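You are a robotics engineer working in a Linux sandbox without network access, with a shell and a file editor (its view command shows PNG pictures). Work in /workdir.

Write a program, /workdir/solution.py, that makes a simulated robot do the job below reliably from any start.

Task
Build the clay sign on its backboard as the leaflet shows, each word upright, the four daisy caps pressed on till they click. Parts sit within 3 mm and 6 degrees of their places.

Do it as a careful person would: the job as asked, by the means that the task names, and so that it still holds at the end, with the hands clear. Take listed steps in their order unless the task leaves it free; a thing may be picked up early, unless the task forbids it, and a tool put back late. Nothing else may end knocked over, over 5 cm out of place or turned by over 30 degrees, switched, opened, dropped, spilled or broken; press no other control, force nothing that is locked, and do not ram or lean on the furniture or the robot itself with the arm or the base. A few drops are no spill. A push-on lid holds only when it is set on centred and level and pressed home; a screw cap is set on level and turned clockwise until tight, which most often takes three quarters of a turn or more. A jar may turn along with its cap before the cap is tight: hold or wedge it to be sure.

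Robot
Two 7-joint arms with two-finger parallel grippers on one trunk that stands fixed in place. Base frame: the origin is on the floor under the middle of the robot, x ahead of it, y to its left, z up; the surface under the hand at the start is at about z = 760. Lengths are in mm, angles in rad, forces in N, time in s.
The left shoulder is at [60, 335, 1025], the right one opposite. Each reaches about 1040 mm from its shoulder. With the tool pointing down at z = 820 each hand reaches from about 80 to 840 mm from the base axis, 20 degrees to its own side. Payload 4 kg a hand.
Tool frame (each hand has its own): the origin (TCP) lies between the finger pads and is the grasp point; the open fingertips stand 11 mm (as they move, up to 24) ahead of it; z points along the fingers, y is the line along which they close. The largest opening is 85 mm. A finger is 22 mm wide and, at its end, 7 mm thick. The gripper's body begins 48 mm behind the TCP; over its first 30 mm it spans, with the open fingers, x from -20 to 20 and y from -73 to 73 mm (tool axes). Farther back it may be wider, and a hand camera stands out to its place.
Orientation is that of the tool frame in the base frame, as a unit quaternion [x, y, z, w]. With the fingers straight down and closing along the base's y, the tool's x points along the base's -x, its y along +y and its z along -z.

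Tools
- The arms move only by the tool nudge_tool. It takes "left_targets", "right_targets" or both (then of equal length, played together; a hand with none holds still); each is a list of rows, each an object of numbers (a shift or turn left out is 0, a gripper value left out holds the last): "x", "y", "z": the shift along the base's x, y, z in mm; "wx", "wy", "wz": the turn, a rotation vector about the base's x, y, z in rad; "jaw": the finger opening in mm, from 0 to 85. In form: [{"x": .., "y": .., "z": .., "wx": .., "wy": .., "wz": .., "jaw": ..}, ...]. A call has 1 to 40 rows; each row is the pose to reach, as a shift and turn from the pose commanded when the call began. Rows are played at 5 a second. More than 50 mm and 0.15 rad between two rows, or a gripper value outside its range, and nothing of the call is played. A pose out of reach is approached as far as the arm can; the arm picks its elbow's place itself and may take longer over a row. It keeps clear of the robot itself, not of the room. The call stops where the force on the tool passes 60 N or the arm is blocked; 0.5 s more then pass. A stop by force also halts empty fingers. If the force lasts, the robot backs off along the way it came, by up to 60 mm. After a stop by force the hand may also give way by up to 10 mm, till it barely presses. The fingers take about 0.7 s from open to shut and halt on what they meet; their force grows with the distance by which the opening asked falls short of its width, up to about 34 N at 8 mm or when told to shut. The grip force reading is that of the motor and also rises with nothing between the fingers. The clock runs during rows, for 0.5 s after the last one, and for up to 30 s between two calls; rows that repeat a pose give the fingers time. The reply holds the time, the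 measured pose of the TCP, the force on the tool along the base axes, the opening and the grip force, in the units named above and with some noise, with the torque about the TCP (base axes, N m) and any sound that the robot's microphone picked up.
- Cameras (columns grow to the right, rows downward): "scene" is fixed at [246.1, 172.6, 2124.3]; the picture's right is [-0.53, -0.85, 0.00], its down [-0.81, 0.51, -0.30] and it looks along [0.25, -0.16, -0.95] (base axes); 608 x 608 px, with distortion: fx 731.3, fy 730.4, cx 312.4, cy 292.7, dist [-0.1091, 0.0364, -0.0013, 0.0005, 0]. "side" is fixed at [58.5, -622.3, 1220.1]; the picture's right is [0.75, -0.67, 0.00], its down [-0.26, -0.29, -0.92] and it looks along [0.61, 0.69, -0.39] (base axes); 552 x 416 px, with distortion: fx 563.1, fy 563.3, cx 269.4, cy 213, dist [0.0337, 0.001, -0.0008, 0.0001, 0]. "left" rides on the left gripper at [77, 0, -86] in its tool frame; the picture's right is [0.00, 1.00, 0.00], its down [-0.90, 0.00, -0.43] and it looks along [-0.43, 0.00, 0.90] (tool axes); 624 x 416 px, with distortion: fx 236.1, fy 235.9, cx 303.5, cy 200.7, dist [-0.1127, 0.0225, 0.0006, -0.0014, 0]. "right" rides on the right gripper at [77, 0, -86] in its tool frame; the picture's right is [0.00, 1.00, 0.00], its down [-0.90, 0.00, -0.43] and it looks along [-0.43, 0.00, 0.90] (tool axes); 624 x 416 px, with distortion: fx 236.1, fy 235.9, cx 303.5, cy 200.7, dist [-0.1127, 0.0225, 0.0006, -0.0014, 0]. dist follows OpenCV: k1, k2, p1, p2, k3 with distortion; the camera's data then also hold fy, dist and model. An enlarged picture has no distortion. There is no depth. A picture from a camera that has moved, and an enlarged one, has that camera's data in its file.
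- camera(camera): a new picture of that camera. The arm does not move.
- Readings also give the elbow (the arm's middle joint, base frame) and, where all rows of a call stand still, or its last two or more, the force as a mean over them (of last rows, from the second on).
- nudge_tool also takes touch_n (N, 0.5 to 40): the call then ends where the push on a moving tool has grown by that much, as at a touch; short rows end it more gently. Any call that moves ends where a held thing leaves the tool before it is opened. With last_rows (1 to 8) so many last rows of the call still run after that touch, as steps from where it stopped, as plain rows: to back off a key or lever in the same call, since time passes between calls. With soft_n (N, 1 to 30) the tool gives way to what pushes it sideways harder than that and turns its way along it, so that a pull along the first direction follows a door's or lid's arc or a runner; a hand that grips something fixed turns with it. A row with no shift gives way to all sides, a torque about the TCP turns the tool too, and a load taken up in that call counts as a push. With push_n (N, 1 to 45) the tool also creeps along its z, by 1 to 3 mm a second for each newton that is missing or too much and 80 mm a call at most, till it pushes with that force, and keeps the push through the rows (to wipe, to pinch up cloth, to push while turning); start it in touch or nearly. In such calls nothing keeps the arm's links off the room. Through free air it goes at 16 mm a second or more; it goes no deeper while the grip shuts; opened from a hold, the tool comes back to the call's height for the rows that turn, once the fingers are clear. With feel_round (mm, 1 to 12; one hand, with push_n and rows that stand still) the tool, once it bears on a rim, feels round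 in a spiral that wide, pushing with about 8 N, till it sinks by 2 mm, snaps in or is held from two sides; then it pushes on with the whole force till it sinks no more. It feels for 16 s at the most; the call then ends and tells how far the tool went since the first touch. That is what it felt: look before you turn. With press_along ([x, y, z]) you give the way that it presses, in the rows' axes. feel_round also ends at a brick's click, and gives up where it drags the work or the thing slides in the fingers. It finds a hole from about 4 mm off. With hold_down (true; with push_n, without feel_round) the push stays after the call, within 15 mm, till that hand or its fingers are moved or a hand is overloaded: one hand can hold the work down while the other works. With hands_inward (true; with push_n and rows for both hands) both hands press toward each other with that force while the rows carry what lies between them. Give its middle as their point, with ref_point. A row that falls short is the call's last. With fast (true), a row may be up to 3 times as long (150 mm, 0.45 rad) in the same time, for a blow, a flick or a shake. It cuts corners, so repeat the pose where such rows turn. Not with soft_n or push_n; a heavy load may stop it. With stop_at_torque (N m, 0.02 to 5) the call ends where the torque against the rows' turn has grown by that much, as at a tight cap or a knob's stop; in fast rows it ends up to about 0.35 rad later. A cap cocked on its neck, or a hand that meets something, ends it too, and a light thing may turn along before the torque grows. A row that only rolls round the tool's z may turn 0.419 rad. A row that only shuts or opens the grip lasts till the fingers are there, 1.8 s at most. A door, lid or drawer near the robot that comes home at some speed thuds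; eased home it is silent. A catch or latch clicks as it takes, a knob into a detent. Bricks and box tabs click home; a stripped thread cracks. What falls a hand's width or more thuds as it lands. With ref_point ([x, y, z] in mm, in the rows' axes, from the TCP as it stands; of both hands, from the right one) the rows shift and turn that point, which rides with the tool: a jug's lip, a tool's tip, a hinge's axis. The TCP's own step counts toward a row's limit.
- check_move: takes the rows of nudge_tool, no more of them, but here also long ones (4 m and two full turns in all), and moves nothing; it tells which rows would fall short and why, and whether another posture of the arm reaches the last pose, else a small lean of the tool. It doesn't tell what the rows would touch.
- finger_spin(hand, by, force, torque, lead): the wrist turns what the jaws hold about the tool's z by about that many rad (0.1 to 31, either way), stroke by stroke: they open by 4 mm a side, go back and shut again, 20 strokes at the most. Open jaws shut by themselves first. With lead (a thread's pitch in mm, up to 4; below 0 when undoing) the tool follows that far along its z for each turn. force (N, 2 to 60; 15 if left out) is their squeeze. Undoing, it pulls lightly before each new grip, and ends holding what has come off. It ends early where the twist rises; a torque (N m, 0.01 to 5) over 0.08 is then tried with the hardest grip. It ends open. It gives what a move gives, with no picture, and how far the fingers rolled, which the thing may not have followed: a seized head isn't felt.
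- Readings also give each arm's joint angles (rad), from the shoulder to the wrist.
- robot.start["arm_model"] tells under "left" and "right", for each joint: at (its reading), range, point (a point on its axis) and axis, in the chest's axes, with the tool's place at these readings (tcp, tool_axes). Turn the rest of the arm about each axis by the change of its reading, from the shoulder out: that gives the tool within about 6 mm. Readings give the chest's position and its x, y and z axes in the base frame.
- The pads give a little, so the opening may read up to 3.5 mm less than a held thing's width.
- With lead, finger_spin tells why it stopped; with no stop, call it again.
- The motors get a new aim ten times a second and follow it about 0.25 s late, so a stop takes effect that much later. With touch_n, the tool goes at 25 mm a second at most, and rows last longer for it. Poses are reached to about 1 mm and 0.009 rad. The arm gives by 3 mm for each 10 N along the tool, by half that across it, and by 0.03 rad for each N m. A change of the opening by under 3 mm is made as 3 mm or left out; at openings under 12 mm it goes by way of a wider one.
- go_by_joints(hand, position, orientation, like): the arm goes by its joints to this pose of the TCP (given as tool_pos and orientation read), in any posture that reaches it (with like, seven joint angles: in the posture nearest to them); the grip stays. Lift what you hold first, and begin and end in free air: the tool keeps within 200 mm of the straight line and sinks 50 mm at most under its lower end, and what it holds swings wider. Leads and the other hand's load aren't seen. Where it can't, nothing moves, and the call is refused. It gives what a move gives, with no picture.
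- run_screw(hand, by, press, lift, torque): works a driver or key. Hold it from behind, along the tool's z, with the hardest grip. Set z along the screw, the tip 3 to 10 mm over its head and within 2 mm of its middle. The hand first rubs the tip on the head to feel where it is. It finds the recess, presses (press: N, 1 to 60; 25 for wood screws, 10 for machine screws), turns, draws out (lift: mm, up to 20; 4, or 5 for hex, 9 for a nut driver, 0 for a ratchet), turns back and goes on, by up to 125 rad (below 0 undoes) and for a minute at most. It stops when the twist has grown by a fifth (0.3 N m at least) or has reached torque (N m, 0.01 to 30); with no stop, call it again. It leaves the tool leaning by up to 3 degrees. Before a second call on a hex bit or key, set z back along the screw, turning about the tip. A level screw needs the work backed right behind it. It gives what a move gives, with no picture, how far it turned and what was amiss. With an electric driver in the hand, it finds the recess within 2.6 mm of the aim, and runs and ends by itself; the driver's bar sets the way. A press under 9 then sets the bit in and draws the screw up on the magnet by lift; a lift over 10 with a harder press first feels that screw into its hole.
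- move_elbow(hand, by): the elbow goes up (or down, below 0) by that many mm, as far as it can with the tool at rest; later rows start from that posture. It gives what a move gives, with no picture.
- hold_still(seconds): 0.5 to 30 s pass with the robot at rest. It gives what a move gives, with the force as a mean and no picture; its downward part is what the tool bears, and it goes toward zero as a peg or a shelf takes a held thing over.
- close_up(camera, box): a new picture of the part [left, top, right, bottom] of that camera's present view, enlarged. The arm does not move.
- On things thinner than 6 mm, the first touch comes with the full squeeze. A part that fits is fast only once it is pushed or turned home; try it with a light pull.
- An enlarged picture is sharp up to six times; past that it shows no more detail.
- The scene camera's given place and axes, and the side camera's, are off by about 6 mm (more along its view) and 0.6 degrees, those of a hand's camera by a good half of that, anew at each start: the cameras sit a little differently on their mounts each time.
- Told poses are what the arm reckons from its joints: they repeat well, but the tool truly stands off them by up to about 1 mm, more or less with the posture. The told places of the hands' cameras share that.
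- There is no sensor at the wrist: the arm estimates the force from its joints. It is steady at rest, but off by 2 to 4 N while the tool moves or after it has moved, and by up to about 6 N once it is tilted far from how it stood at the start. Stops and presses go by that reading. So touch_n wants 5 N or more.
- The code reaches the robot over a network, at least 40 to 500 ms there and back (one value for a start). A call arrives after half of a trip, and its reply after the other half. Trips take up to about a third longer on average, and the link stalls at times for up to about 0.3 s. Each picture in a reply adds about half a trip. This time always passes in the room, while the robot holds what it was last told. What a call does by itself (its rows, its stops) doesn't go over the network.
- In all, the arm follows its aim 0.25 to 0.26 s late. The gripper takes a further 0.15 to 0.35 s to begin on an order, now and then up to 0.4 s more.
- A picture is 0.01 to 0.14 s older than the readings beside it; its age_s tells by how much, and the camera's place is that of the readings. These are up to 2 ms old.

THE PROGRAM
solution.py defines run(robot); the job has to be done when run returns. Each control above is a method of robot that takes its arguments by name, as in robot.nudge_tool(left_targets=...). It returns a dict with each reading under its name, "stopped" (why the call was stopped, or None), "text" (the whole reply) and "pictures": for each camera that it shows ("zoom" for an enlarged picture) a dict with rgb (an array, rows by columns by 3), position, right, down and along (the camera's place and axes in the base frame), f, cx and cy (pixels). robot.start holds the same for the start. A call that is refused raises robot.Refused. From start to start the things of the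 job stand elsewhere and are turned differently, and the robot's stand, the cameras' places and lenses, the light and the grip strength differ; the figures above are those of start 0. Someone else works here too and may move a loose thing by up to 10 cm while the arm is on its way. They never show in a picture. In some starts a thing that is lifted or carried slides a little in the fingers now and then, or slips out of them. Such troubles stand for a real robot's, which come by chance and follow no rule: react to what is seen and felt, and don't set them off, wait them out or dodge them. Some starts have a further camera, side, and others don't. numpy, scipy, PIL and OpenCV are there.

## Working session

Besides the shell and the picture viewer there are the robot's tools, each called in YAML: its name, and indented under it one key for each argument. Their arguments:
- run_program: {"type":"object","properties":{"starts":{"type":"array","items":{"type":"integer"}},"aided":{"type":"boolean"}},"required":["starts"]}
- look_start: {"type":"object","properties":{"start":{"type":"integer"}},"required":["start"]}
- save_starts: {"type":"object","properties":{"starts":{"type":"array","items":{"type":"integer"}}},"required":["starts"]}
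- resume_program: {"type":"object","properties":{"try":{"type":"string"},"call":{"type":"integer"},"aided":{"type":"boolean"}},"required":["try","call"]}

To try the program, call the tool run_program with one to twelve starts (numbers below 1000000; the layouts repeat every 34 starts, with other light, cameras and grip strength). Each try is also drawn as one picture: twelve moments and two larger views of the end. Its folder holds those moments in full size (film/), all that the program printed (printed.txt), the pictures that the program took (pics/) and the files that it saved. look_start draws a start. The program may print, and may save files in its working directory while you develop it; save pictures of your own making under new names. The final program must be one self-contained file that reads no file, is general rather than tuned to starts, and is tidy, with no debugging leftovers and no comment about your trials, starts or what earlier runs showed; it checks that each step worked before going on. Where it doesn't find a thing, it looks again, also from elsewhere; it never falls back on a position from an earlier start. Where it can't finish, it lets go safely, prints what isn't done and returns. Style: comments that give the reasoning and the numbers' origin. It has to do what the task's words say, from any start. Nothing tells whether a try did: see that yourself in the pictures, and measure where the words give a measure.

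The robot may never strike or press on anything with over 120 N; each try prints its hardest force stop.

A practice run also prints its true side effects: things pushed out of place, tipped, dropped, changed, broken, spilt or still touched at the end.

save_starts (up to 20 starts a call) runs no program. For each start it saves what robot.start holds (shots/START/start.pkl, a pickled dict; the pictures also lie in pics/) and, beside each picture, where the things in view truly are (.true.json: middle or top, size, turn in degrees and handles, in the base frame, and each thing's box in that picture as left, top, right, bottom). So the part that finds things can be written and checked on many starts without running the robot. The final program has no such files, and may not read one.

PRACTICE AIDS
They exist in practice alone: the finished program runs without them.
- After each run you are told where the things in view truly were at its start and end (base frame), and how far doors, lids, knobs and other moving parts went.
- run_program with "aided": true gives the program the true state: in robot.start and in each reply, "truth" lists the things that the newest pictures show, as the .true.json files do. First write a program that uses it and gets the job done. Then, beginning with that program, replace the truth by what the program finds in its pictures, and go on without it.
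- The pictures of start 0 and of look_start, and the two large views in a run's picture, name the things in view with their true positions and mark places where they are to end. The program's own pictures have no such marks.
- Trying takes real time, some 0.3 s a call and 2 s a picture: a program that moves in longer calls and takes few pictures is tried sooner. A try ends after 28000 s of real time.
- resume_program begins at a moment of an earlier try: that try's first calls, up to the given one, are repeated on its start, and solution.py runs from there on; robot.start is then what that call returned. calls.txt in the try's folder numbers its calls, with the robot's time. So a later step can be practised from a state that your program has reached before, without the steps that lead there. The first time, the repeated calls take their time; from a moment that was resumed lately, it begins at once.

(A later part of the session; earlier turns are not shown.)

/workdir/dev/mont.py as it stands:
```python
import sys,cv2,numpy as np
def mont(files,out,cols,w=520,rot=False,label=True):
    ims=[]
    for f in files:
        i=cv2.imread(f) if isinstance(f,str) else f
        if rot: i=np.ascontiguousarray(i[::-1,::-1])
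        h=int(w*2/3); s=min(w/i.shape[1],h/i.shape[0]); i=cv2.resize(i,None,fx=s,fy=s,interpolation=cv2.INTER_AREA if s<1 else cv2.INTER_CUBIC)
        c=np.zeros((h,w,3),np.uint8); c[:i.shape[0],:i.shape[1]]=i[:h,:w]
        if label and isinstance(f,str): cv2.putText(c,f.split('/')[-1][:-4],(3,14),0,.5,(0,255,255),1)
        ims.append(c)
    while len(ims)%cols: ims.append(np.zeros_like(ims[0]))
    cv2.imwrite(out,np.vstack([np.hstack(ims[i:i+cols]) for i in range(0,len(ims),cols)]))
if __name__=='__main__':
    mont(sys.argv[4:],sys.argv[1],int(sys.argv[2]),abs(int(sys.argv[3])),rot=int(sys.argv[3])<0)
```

View /tmp/a.png

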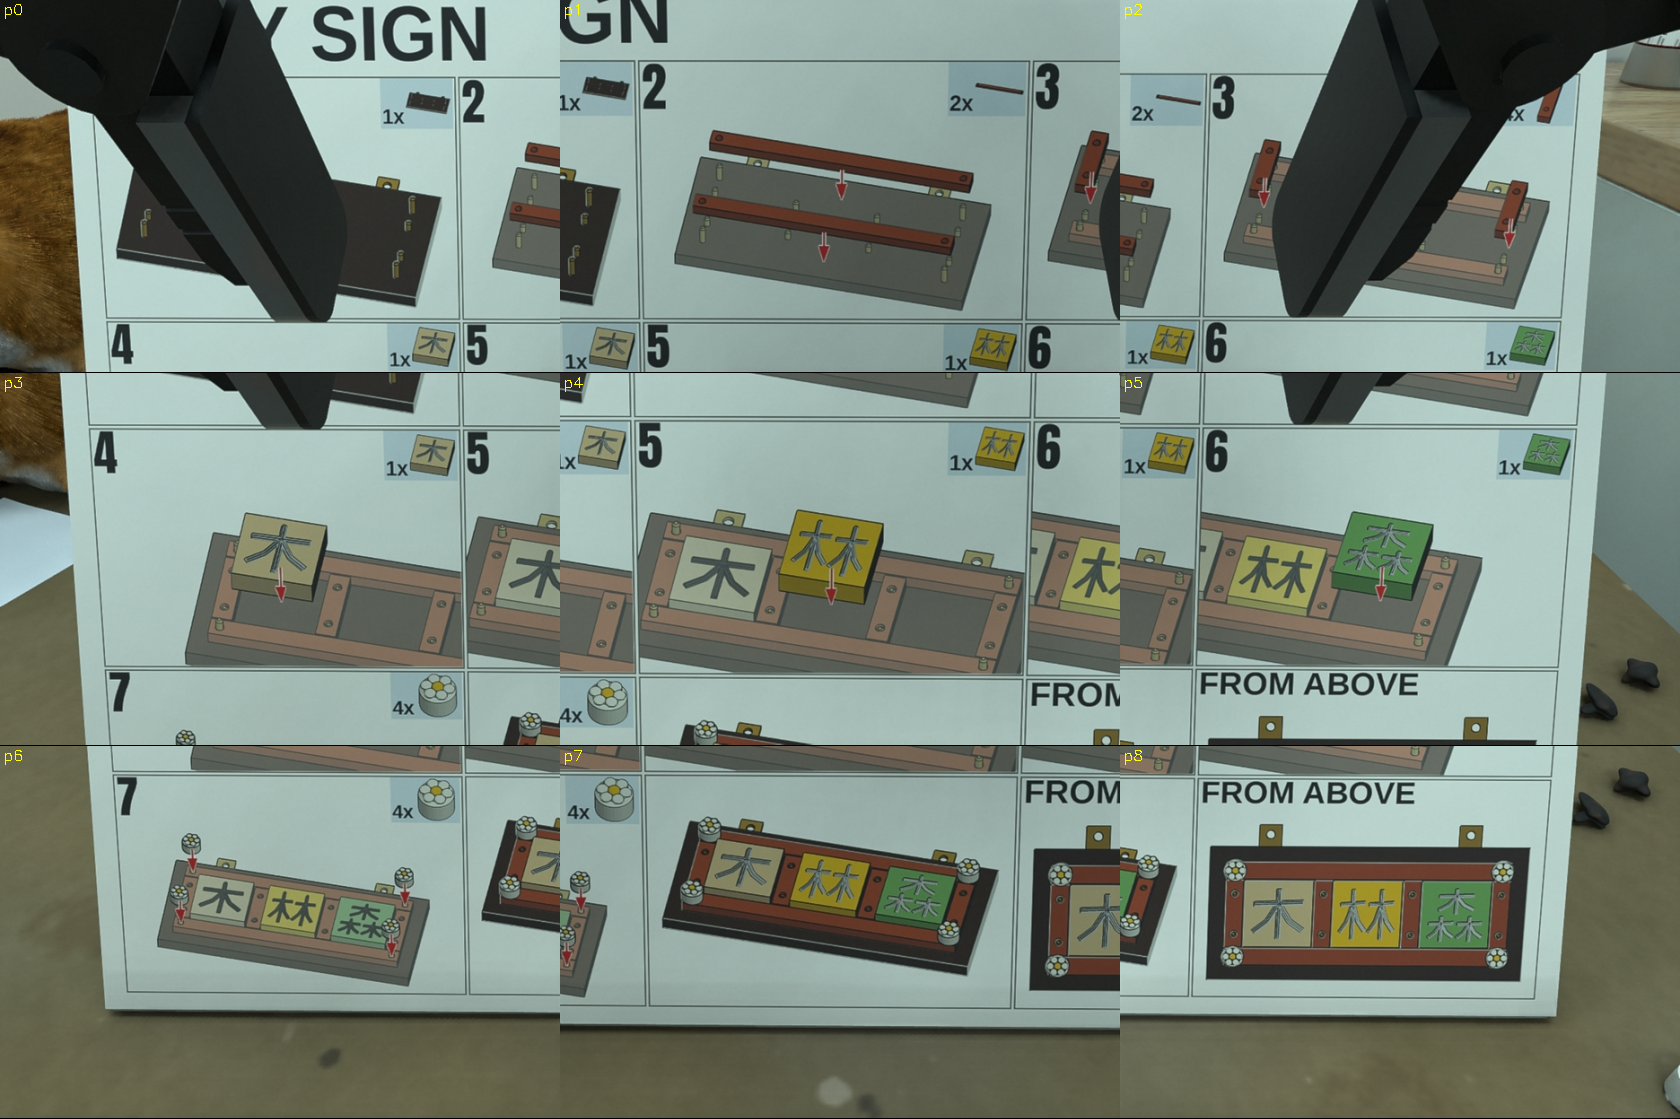

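View /tmp/b.png

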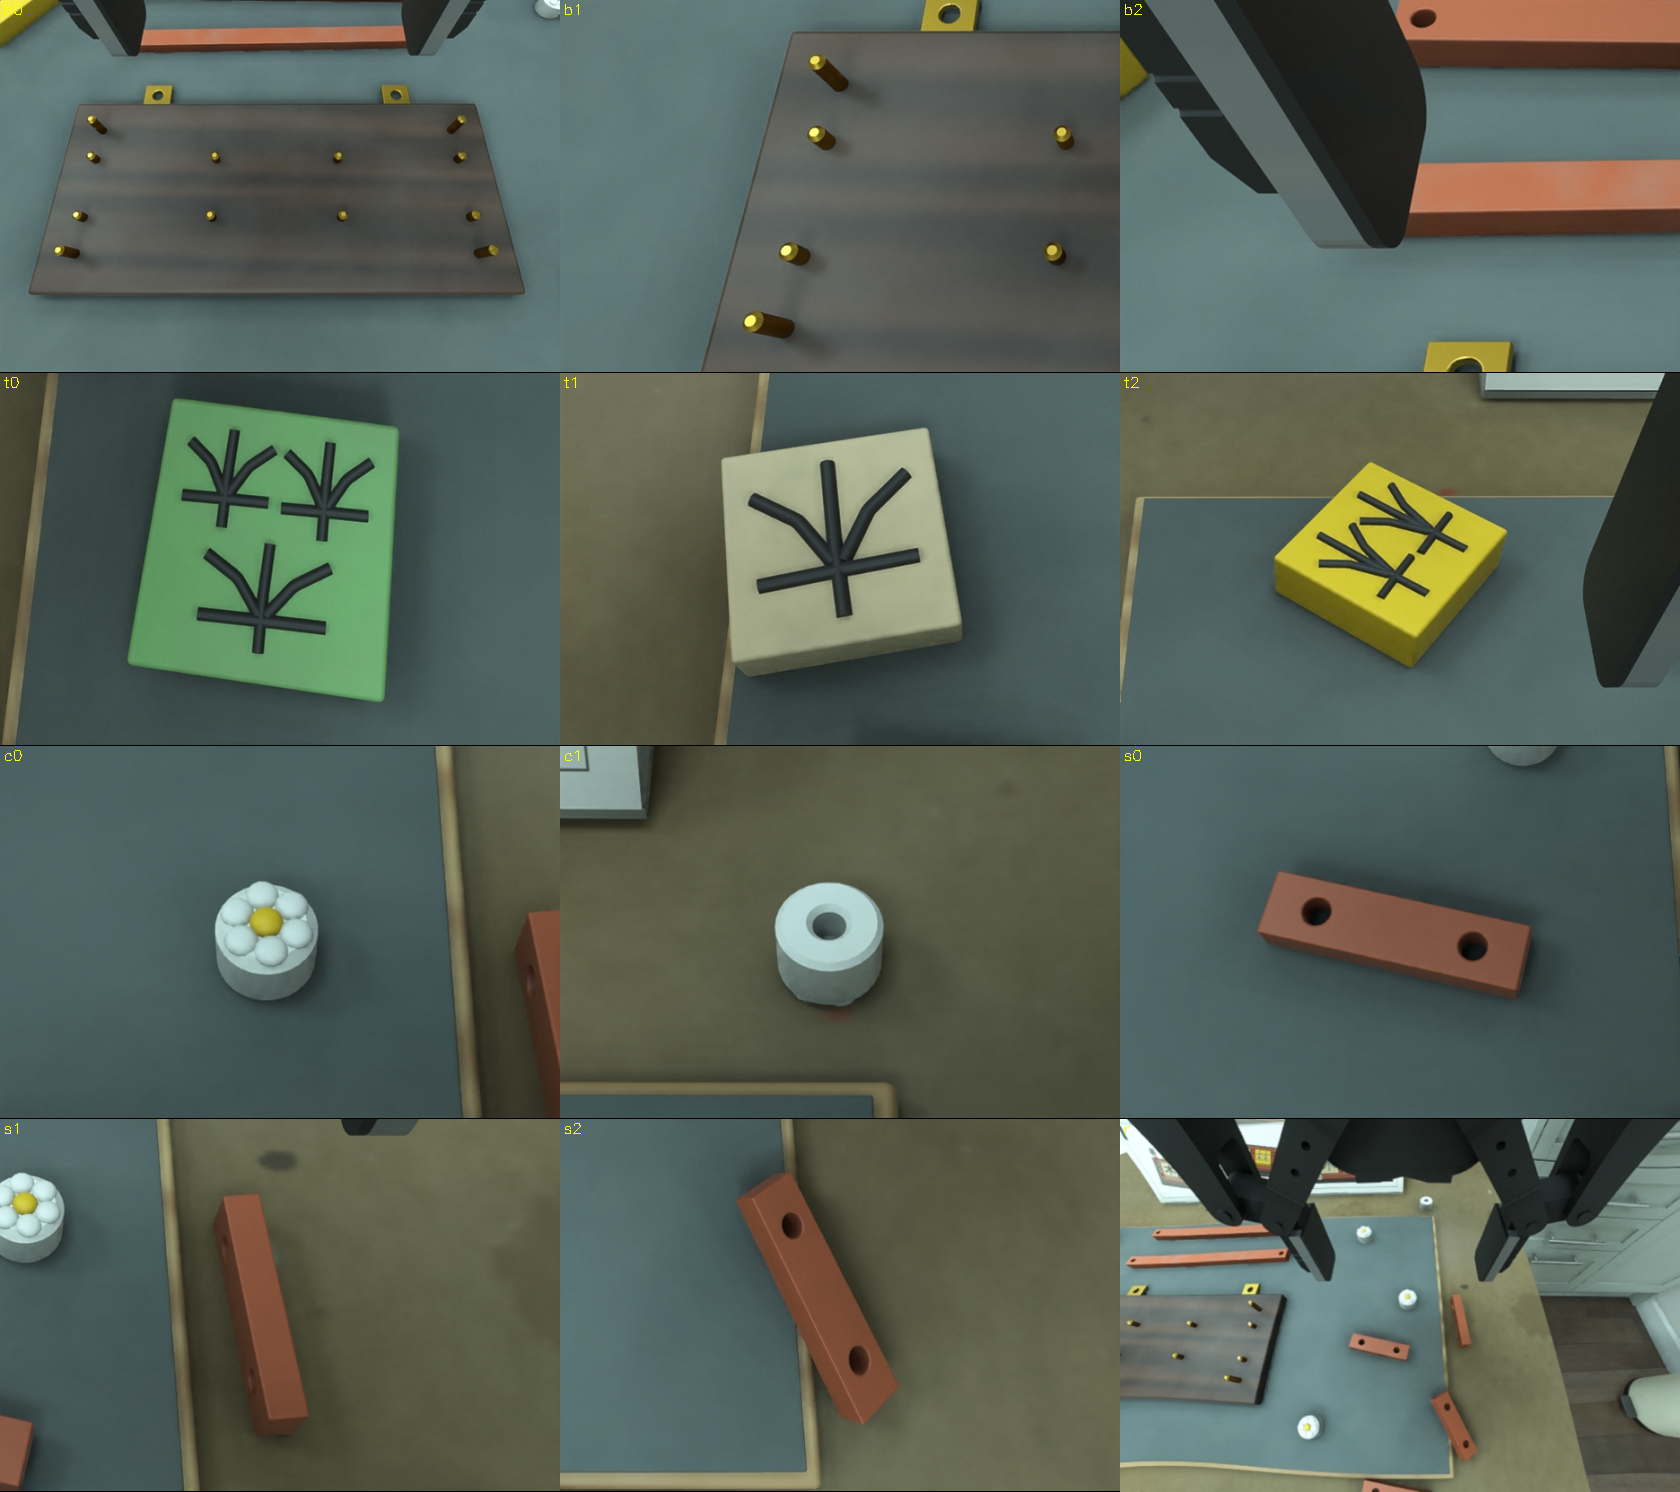

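```bash
cd /workdir; cat > /tmp/t3.py <<'E'
import pickle,numpy as np,cv2
from scipy.spatial.transform import Rotation as Rot
np.set_printoptions(precision=2,suppress=True,linewidth=200)
ims=[];lf=[]
for s in range(36):
    d=pickle.load(open(f'shots/{s}/start.pkl','rb'))
    for h in('left','right'):
        p=d['pictures'][h];R=Rot.from_quat(d[h+'_orientation']).as_matrix()
        if s<8: print(s,h,R.T@(p['position']-d[h+'_tool_pos']),R.T@p['along'],p['rgb'].shape,p['f'],p['cx'],p['cy'],p['dist'],p['model'])
    print(s,[ (d['pictures'][h]['f'],d['pictures'][h]['rgb'].shape[:2],d['pictures'][h]['model']) for h in d['pictures']][1]) if s>=8 else 0
    ims.append(d['pictures']['left']['rgb'][:,:,::-1])
import sys; sys.path.insert(0,'dev'); from mont import mont
mont(ims[:30],'/tmp/a.png',5,400,rot=True)
E
python3 /tmp/t3.py
```

```text
0 left [ 76.67  -0.3  -86.05] [-0.43  0.    0.9 ] (416, 624, 3) 236.1 303.5 200.7 [-0.11  0.02  0.   -0.    0.  ] radial
0 right [ 77.    0.2 -86.2] [-0.43 -0.    0.9 ] (416, 624, 3) 236.1 303.5 200.7 [-0.11  0.02  0.   -0.    0.  ] radial
1 left [ 76.9   0.3 -85.7] [-0.43  0.    0.9 ] (416, 624, 3) 236.1 303.5 200.7 [-0.11  0.02  0.   -0.    0.  ] radial
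1 right [ 77.1   -0.25 -86.3 ] [-0.43  0.    0.9 ] (416, 624, 3) 236.1 303.5 200.7 [-0.11  0.02  0.   -0.    0.  ] radial
2 left [ 77.1   0.  -85.4] [-0.43  0.    0.9 ] (416, 624, 3) 236.1 303.5 200.7 [-0.11  0.02  0.   -0.    0.  ] radial
2 right [ 76.9  -0.3 -86.4] [-0.43  0.    0.9 ] (416, 624, 3) 236.1 303.5 200.7 [-0.11  0.02  0.   -0.    0.  ] radial
3 left [ 77.1   -0.15 -85.7 ] [-0.43  0.    0.9 ] (416, 624, 3) 236.1 303.5 200.7 [-0.11  0.02  0.   -0.    0.  ] radial
3 right [ 76.9   -0.03 -86.5 ] [-0.43 -0.    0.9 ] (416, 624, 3) 236.1 303.5 200.7 [-0.11  0.02  0.   -0.    0.  ] radial
4 left [ 77.    -0.55 -85.5 ] [-0.43  0.    0.9 ] (416, 624, 3) 236.1 303.5 200.7 [-0.11  0.02  0.   -0.    0.  ] radial
4 right [ 76.53   0.2  -86.25] [-0.43  0.    0.9 ] (416, 624, 3) 236.1 303.5 200.7 [-0.11  0.02  0.   -0.    0.  ] radial
5 left [ 76.7   0.1 -85.7] [-0.43  0.    0.9 ] (416, 624, 3) 236.1 303.5 200.7 [-0.11  0.02  0.   -0.    0.  ] radial
5 right [ 76.7   -0.05 -86.7 ] [-0.43  0.    0.9 ] (416, 624, 3) 236.1 303.5 200.7 [-0.11  0.02  0.   -0.    0.  ] radial
6 left [ 76.7   0.2 -86. ] [-0.43 -0.    0.9 ] (416, 624, 3) 236.1 303.5 200.7 [-0.11  0.02  0.   -0.    0.  ] radial
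6 right [ 76.9   -0.15 -86.5 ] [-0.43 -0.    0.9 ] (416, 624, 3) 236.1 303.5 200.7 [-0.11  0.02  0.   -0.    0.  ] radial
7 left [ 76.9  -0.2 -85.7] [-0.43  0.    0.9 ] (416, 624, 3) 236.1 303.5 200.7 [-0.11  0.02  0.   -0.    0.  ] radial
7 right [ 76.83   0.35 -86.65] [-0.43 -0.    0.9 ] (416, 624, 3) 236.1 303.5 200.7 [-0.11  0.02  0.   -0.    0.  ] radial
8 (236.1, (416, 624), 'radial')
9 (236.1, (416, 624), 'radial')
10 (236.1, (416, 624), 'radial')
11 (236.1, (416, 624), 'radial')
12 (236.1, (416, 624), 'radial')
13 (236.1, (416, 624), 'radial')
14 (236.1, (416, 624), 'radial')
15 (236.1, (416, 624), 'radial')
16 (236.1, (416, 624), 'radial')
17 (236.1, (416, 624), 'radial')
18 (236.1, (416, 624), 'radial')
19 (236.1, (416, 624), 'radial')
20 (236.1, (416, 624), 'radial')
21 (236.1, (416, 624), 'radial')
22 (236.1, (416, 624), 'radial')
23 (236.1, (416, 624), 'radial')
24 (236.1, (416, 624), 'radial')
25 (236.1, (416, 624), 'radial')
26 (236.1, (416, 624), 'radial')
27 (236.1, (416, 624), 'radial')
28 (236.1, (416, 624), 'radial')
29 (236.1, (416, 624), 'radial')
30 (236.1, (416, 624), 'radial')
31 (236.1, (416, 624), 'radial')
32 (236.1, (416, 624), 'radial')
33 (236.1, (416, 624), 'radial')
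34 (236.1, (416, 624), 'radial')
35 (236.1, (416, 624), 'radial')
```

View /tmp/a.png

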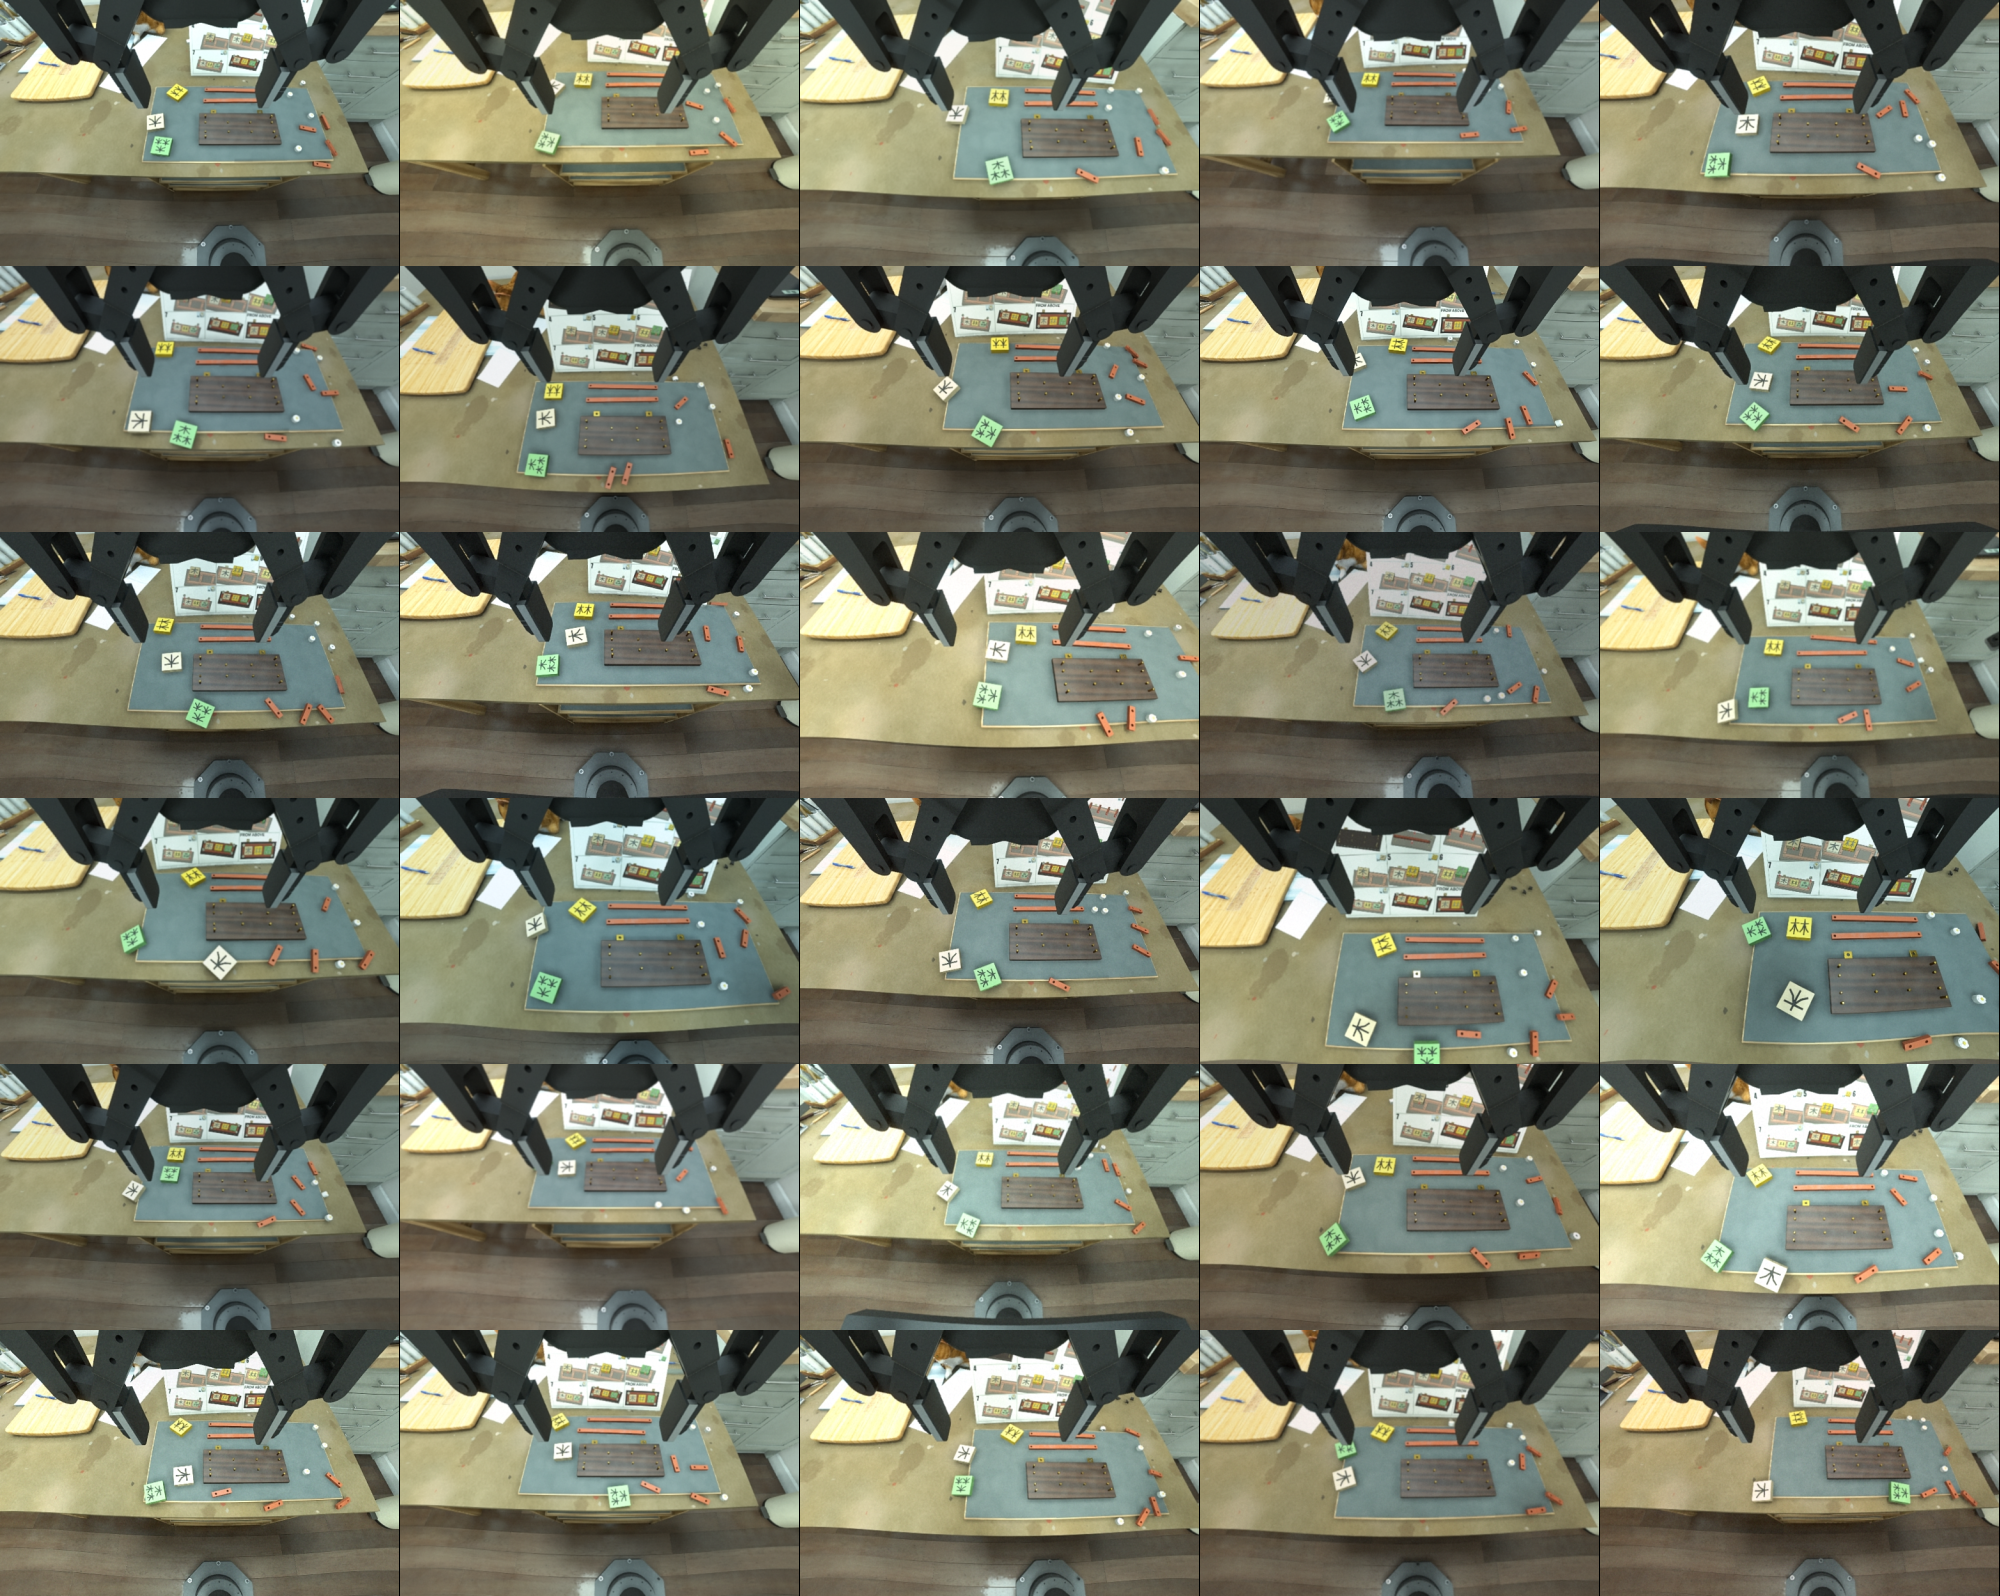

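```bash
cd /workdir; cat > dev/exp_base.py <<'E'
import numpy as np, cv2, pickle
from scipy.spatial.transform import Rotation as Rot
np.set_printoptions(precision=2,suppress=True,linewidth=200)
D=Rot.from_quat([0,1,0,0])
def ori(yaw=0,pitch=0,roll=0):
    return Rot.from_euler('z',yaw,degrees=True)*Rot.from_euler('y',pitch,degrees=True)*Rot.from_euler('x',roll,degrees=True)*D
class B:
    def __init__(s,robot):
        s.r=robot; s.last=robot.start; s.shots=[]
    def pose(s,h): return np.array(s.last[h+'_tool_pos']),Rot.from_quat(s.last[h+'_orientation'])
    def go(s,h,p,R,jaw=None,rest=1,step=45,**kw):
        p0,R0=s.pose(h); d=np.array(p)-p0; w=(R*R0.inv()).as_rotvec()
        n=int(max(np.linalg.norm(d)/step,np.linalg.norm(w)/0.14))+1
        rows=[dict(zip(['x','y','z','wx','wy','wz'],map(float,np.r_[d,w]*min(i,n)/n))) for i in range(1,n+1+rest)]
        if jaw is not None:
            for r in rows: r['jaw']=jaw
        s.last=s.r.nudge_tool(**{h+'_targets':rows},**kw)
        q,Q=s.pose(h)
        print('go',h,np.array(p),'err',q-p,(Q*R.inv()).as_rotvec()*1000,s.last['stopped'],'F',s.last[h+'_contact_force'],'gap',s.last[h+'_finger_gap'],s.last[h+'_gripper_force'],'t',s.last['clock'])
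        return s.last
    def zoom(s,h,name,box):
        r=s.r.close_up(camera=h,box=box); p=dict(r['pictures']['zoom']); p['name']=name;p['hand']=h;p['tool']=s.pose(h);p['gap']=s.last[h+'_finger_gap'];p['box']=box
        s.shots.append(p); return p
    def dump(s): pickle.dump(s.shots,open('shots.pkl','wb'))
E
cat dev/exp_base.py > solution.py; cat >> solution.py <<'E'
def run(robot):
    b=B(robot)
    b.go('left',[400,400,1050],ori())
    h='right'
    b.go(h,[600,60,900],ori(),rest=0)
    for i in range(4):
        r=robot.camera(camera=h); p=r['pictures'][h]; print(list(r.keys())[:8],p['position'],p['right']*1000,p['along']*1000)
        b.last=robot.hold_still(seconds=0.5); print(b.last[h+'_tool_pos'],b.last[h+'_orientation'],b.last[h+'_joint angles'],b.last[h+'_contact_force'])
    for d in ([.3,0,0,0,0,0],[.3,0,0,0,0,0],[-.3,0,0,0,0,0],[0,.5,0,0,0,0],[0,-.5,0,0,0,0],[0,0,0,0,0,.003],[0,0,0,0,0,.003],[0,0,0,0,0,-.003],[0,0,0,0,0,-.003],[0,0,0,.004,0,0],[0,0,0,-.004,0,0]):
        r=robot.nudge_tool(right_targets=[dict(zip(['x','y','z','wx','wy','wz'],d))]*2); b.last=r
        p=robot.camera(camera=h)['pictures'][h]; print(d,r[h+'_tool_pos'],p['position'],p['right']*1000,p['along']*1000)
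    for (p,R) in (([600,60,900],ori()),([600,60,860],ori()),([590,60,920],ori(-90)),([590,60,920],ori(-180)),([590,60,920],ori(-135)),([590,60,920],ori(-45)),([560,0,900],ori(0,-20)),([630,120,900],ori(0,25)),([590,0,900],ori(0,0,20)),([590,120,900],ori(0,0,-20))):
        b.go(h,p,R,rest=3)
        b.zoom(h,'board',[130,30,490,270])
    b.go(h,[520,-40,850],ori())
    b.go(h,[500,-40,820],ori(),jaw=0,rest=3)
    for g in (0,14,18,30,55,70,85):
        b.go(h,[498,-40,802],ori(),jaw=g,rest=5)
        b.zoom(h,'finger',[154,150,454,350])
        r=b.go(h,[498,-40,770],ori(),step=2,rest=0,touch_n=6)
        print(r['text'].splitlines()[:2])
        b.last=robot.hold_still(seconds=0.5); print('   ',b.last[h+'_tool_pos'],b.last[h+'_contact_force'])
    b.go(h,[498,-40,850],ori())
    b.dump()
E
```

```text
(no output)
```

run_program:
  starts: [0]

```text
start 0: the program ran to its end; ended at 117 s after 83 calls; force stops 0; side effects: none; picture: runs/005_start0/film.png
truly, at the start (base frame, mm): long frame strip middle [693.0, 60.0, 773.0], turned -89.0 degrees; long frame strip middle [741.0, 55.0, 773.0], turned -91.0 degrees; short frame strip middle [458.0, -193.0, 764.0], turned -10.0 degrees; short frame strip middle [512.0, -241.0, 772.0], turned -59.0 degrees; short frame strip middle [611.0, -257.0, 767.0], turned -85.0 degrees; short frame strip middle [580.0, -175.0, 773.0], turned 167.0 degrees; word tile middle [602.0, 330.0, 777.0], turned 100.0 degrees; word tile middle [727.0, 269.0, 777.0], turned 144.0 degrees; word tile middle [518.0, 299.0, 777.0], turned 83.0 degrees; daisy cap middle [509.0, -120.0, 775.0], turned -153.0 degrees; daisy cap middle [631.0, -202.0, 775.0], turned -52.0 degrees; daisy cap middle [724.0, -148.0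, 775.0], turned -104.0 degrees; daisy cap middle [796.0, -229.0, 766.0], turned 80.0 degrees; sign backboard middle [589.0, 60.0, 783.0], turned -90.0 degrees; sign work board middle [620.0, 60.0, 764.0], turned -90.0 degrees
truly, at the end (base frame, mm): long frame strip middle [693.0, 60.0, 773.0], turned -89.0 degrees; long frame strip middle [741.0, 55.0, 773.0], turned -91.0 degrees; short frame strip middle [458.0, -193.0, 764.0], turned -10.0 degrees; short frame strip middle [512.0, -241.0, 772.0], turned -59.0 degrees; short frame strip middle [611.0, -257.0, 767.0], turned -85.0 degrees; short frame strip middle [580.0, -175.0, 773.0], turned 167.0 degrees; word tile middle [602.0, 330.0, 777.0], turned 100.0 degrees; word tile middle [727.0, 269.0, 777.0], turned 144.0 degrees; word tile middle [518.0, 299.0, 777.0], turned 83.0 degrees; daisy cap middle [509.0, -120.0, 775.0], turned -153.0 degrees; daisy cap middle [631.0, -202.0, 775.0], turned -52.0 degrees; daisy cap middle [724.0, -148.0, 775.0], turned -104.0 degrees; daisy cap middle [796.0, -229.0, 766.0], turned 80.0 degrees; sign backboard middle [589.0, 60.0, 783.0], turned -90.0 degrees; sign work board middle [620.0, 60.0, 764.0], turned -90.0 degrees; clay bead middle [610.0, -42.0, 459.0], turned -90.0 degrees
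5
['clock: 80.5', 'left_tool_pos: [400.1, 400.1, 1050.5]']
    [498.0, -39.8, 793.3] [0.7, -1.8, 0.4]
go right [498 -40 802] err [ 0.  -0.6 -0.4] [ 6. -6. -4.] None F [1.8, 0.6, -0.4] gap 18.0 0.0 t 83.9
go right [498 -40 770] err [ 0.1  0.4 23.2] [ 0. -4.  2.] stopped in row 7 (right hand): the force on the tool changed by as much as was asked; the commanded pose now lies on the row's line, as far along as the tool got F [0.3, -1.1, 2.0] gap 18.0 0.1 t 86.6
['clock: 86.6', 'left_tool_pos: [400.1, 400.1, 1050.5]']
    [498.3, -39.6, 793.3] [0.5, -0.9, 1.5]
go right [498 -40 802] err [-0.6 -0.7 -0.2] [4. 4. 2.] None F [0.9, -1.4, 0.3] gap 29.9 0.1 t 90.0
go right [498 -40 770] err [-0.4 -0.4 22.7] [0. 2. 2.] stopped in row 7 (right hand): the force on the tool changed by as much as was asked; the commanded pose now lies on the row's line, as far along as the tool got F [0.2, -0.4, 0.8] gap 29.9 0.1 t 92.7
['clock: 92.7', 'left_tool_pos: [400.1, 400.1, 1050.5]']
    [497.8, -40.5, 792.7] [0.5, -0.6, 0.3]
go right [498 -40 802] err [ 0.1  0.5 -0.4] [-6. -4.  2.] None F [0.8, 0.1, -0.6] gap 54.8 0.1 t 96.1
go right [498 -40 770] err [-0.1  0.3 19.2] [-4. -4.  2.] stopped in row 8 (right hand): the force on the tool changed by as much as was asked; the commanded pose now lies on the row's line, as far along as the tool got F [0.6, -0.7, 2.1] gap 54.8 0.1 t 99.0
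['clock: 99.0', 'left_tool_pos: [400.1, 400.1, 1050.5]']
    [498.0, -39.6, 789.2] [0.7, 0.0, 1.4]
go right [498 -40 802] err [ 0.3 -0.2  0. ] [0. 4. 2.] None F [0.7, 0.2, 0.8] gap 70.0 0.2 t 102.4
go right [498 -40 770] err [-0.3 -0.3 15.3] [ 0.  4. -8.] stopped in row 12 (right hand): the force on the tool changed by as much as was asked; the commanded pose now lies on the row's line, as far along as the tool got F [0.8, -0.9, 1.6] gap 70.0 0.0 t 106.0
['clock: 106.0', 'left_tool_pos: [400.2, 400.1, 1050.5]']
    [497.8, -40.1, 785.3] [0.6, -1.1, 1.6]
go right [498 -40 802] err [-0.1 -0.2 -0.4] [6. 0. 2.] None F [1.4, -0.9, 0.7] gap 85.1 0.1 t 109.4
go right [498 -40 770] err [ 0.3 -0.1 10. ] [ 0. -2.  2.] stopped in row 15 (right hand): the force on the tool changed by as much as was asked; the commanded pose now lies on the row's line, as far along as the tool got F [0.8, -0.2, 0.9] gap 85.1 0.5 t 113.7
['clock: 113.7', 'left_tool_pos: [400.1, 400.1, 1050.5]']
    [498.4, -40.0, 780.1] [0.7, 0.1, 0.4]
go right [498 -40 850] err [-0.3  0.2  0. ] [2. 2. 0.] None F [0.4, -0.6, 1.3] gap 84.7 0.0 t 116.4
```

```bash
cd /workdir; cut -c1-230 runs/005_start0/printed.txt | head -52
```

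```text
go left [ 400  400 1050] err [-0.1  0.5  0.3] [-2.  0.  0.] None F [1.0, 0.9, 0.2] gap 85.1 0.0 t 2.7
go right [600  60 900] err [ 0.2 -0.1  1.6] [0. 0. 0.] None F [1.9, 1.4, -0.5] gap 85.1 0.0 t 6.1
['stopped', 'text', 'taken', 'pictures'] [523.4  59.7 987.4] [   1.1 1000.    -0.1] [ 430.4   -0.5 -902.6]
[600.3, 59.6, 901.0] [0.0, 1.0, 0.0, 0.0] [0.405, 1.112, -0.845, 0.681, 0.735, 1.539, 2.246] [1.8, 1.5, -0.3]
['stopped', 'text', 'taken', 'pictures'] [523.4  59.7 987.3] [   1.  1000.    -0.2] [ 430.1   -0.6 -902.8]
[600.3, 59.6, 901.0] [0.0, 1.0, 0.0, 0.0] [0.405, 1.112, -0.845, 0.681, 0.735, 1.539, 2.246] [1.9, 1.6, -0.4]
['stopped', 'text', 'taken', 'pictures'] [523.3  59.7 987.3] [   1.  1000.    -0.2] [ 430.1   -0.6 -902.8]
[600.3, 59.6, 901.0] [0.0, 1.0, 0.0, 0.0] [0.405, 1.112, -0.845, 0.681, 0.735, 1.539, 2.246] [1.8, 1.5, -0.3]
['stopped', 'text', 'taken', 'pictures'] [523.4  59.7 987.3] [   1.  1000.    -0.2] [ 430.1   -0.6 -902.8]
[600.3, 59.6, 901.0] [0.0, 1.0, 0.0, 0.0] [0.405, 1.112, -0.845, 0.681, 0.735, 1.539, 2.246] [2.0, 1.6, -0.4]
[0.3, 0, 0, 0, 0, 0] [600.7, 59.5, 900.1] [523.4  59.6 986.1] [   1.1 1000.    -0.6] [ 429.7   -1.  -903. ]
[0.3, 0, 0, 0, 0, 0] [600.6, 59.5, 900.0] [523.4  59.6 986.2] [   1.1 1000.    -0.6] [ 429.7   -1.  -903. ]
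[-0.3, 0, 0, 0, 0, 0] [600.6, 59.5, 900.0] [523.4  59.6 986.2] [   1.1 1000.    -0.6] [ 429.7   -1.  -903. ]
[0, 0.5, 0, 0, 0, 0] [600.8, 60.6, 899.8] [524.   60.6 986.1] [   1.4 1000.    -0.5] [ 430.1   -1.  -902.9]
[0, -0.5, 0, 0, 0, 0] [600.3, 59.6, 900.0] [523.6  59.6 986.3] [   1.2 1000.    -0.2] [ 430.4   -0.7 -902.7]
[0, 0, 0, 0, 0, 0.003] [600.2, 59.7, 899.9] [523.6  59.6 986.2] [   1.2 1000.    -0.3] [ 430.2   -0.8 -902.8]
[0, 0, 0, 0, 0, 0.003] [600.2, 59.7, 900.0] [523.5  59.  986.4] [  -7.7 1000.    -0.2] [ 429.9    3.2 -902.9]
[0, 0, 0, 0, 0, -0.003] [600.1, 59.8, 899.9] [523.3  59.7 986.5] [   1.  1000.    -0.1] [ 430.    -0.5 -902.8]
[0, 0, 0, 0, 0, -0.003] [600.2, 59.7, 900.0] [523.4  59.6 986.5] [   1.1 1000.    -0.2] [ 430.    -0.6 -902.9]
[0, 0, 0, 0.004, 0, 0] [600.2, 59.8, 900.0] [523.4  59.6 986.5] [   1.1 1000.    -0.2] [ 430.    -0.6 -902.9]
[0, 0, 0, -0.004, 0, 0] [600.2, 59.8, 900.0] [523.4  59.6 986.5] [   1.  1000.    -0.2] [ 430.    -0.6 -902.9]
go right [600  60 900] err [ 0.2 -0.3  0. ] [0. 0. 0.] None F [2.0, -0.2, 0.8] gap 85.1 0.1 t 34.5
go right [600  60 860] err [-0.1  0.3 -0.3] [0. 0. 0.] None F [0.6, 0.2, 0.4] gap 85.1 0.0 t 36.6
go right [590  60 920] err [ 0.4  0.4 -0.2] [ 0.  0. -0.] None F [0.8, -0.9, -0.3] gap 85.1 0.0 t 41.0
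go right [590  60 920] err [-0.3  0.1  0.6] [ 4.  2. -0.] None F [1.1, -0.7, 1.2] gap 85.1 0.0 t 45.3
go right [590  60 920] err [-0.1 -0.5 -0.4] [-0.32 -4.46  0.49] None F [0.0, 0.1, 0.0] gap 85.1 0.1 t 48.4
go right [590  60 920] err [0.4 0.5 0.1] [ 4.46  0.32 -4.95] None F [0.5, 0.1, 0.2] gap 85.1 0.0 t 52.7
go right [560   0 900] err [-0.5 -0.1  0.5] [-2.32 -6.88  1.62] None F [1.2, -0.5, 0.2] gap 85.1 0.1 t 56.0
go right [630 120 900] err [-27.6 -47.1  -1.3] [  -5.01 -302.26    5.22] None F [1.0, -0.7, 0.1] gap 85.1 0.0 t 58.6
go right [590   0 900] err [0.5 0.5 1.2] [ 2.94  0.69 -3.94] None F [0.5, 0.4, 0.4] gap 85.1 0.1 t 61.7
go right [590 120 900] err [ -0.8 -28.3  -0.1] [164.85  -6.26  -0.93] None F [1.6, -1.9, -0.1] gap 85.1 0.0 t 64.5
go right [520 -40 850] err [-0.6 -0.2  0.4] [0. 0. 4.] None F [0.6, 0.5, -0.3] gap 85.1 0.0 t 67.8
go right [500 -40 820] err [-0.5  0.2 -0.5] [2. 6. 2.] None F [2.1, -0.6, 0.9] gap 0.0 24.4 t 69.4
go right [498 -40 802] err [1.2 0.3 0.6] [-4. -4.  2.] None F [1.5, -0.7, 1.8] gap 0.0 24.6 t 71.5
go right [498 -40 770] err [ 0.4 -0.1 23.1] [-4. -2.  2.] stopped in row 8 (right hand): the force on the tool changed by as much as was asked; the commanded pose now lies on the row's line, as far along as the tool got F [1.2, -1
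['clock: 74.4', 'left_tool_pos: [400.1, 400.1, 1050.5]']
    [498.6, -40.0, 793.2] [1.7, -0.7, 0.3]
go right [498 -40 802] err [ 0.   0.  -0.4] [ 2.  6. -4.] None F [0.8, -0.1, -0.3] gap 14.1 0.1 t 77.8
go right [498 -40 770] err [-0.1  0.1 23.3] [ 2.  6. -4.] stopped in row 7 (right hand): the force on the tool changed by as much as was asked; the commanded pose now lies on the row's line, as far along as the tool got F [0.5, -2
['clock: 80.5', 'left_tool_pos: [400.1, 400.1, 1050.5]']
    [498.0, -39.8, 793.3] [0.7, -1.8, 0.4]
go right [498 -40 802] err [ 0.  -0.6 -0.4] [ 6. -6. -4.] None F [1.8, 0.6, -0.4] gap 18.0 0.0 t 83.9
go right [498 -40 770] err [ 0.1  0.4 23.2] [ 0. -4.  2.] stopped in row 7 (right hand): the force on the tool changed by as much as was asked; the commanded pose now lies on the row's line, as far along as the tool got F [0.3, -1
['clock: 86.6', 'left_tool_pos: [400.1, 400.1, 1050.5]']
    [498.3, -39.6, 793.3] [0.5, -0.9, 1.5]
go right [498 -40 802] err [-0.6 -0.7 -0.2] [4. 4. 2.] None F [0.9, -1.4, 0.3] gap 29.9 0.1 t 90.0
go right [498 -40 770] err [-0.4 -0.4 22.7] [0. 2. 2.] stopped in row 7 (right hand): the force on the tool changed by as much as was asked; the commanded pose now lies on the row's line, as far along as the tool got F [0.2, -0.4,
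['clock: 92.7', 'left_tool_pos: [400.1, 400.1, 1050.5]']
    [497.8, -40.5, 792.7] [0.5, -0.6, 0.3]
go right [498 -40 802] err [ 0.1  0.5 -0.4] [-6. -4.  2.] None F [0.8, 0.1, -0.6] gap 54.8 0.1 t 96.1
go right [498 -40 770] err [-0.1  0.3 19.2] [-4. -4.  2.] stopped in row 8 (right hand): the force on the tool changed by as much as was asked; the commanded pose now lies on the row's line, as far along as the tool got F [0.6, -0
['clock: 99.0', 'left_tool_pos: [400.1, 400.1, 1050.5]']
```

```bash
cd /workdir
python3 - <<'E'
import pickle,cv2,sys
sys.path.insert(0,'dev'); from mont import mont
S=pickle.load(open('runs/005_start0/shots.pkl','rb'))
print([(round(s['f']),s['rgb'].shape) for s in S][:3])
mont([S[i]['rgb'][:,:,::-1].copy() for i in (1,2,3,8,11,15)],'/tmp/a.png',3,624)
E
```

```text
[(362, (414, 624, 3)), (362, (414, 624, 3)), (362, (414, 624, 3))]
```

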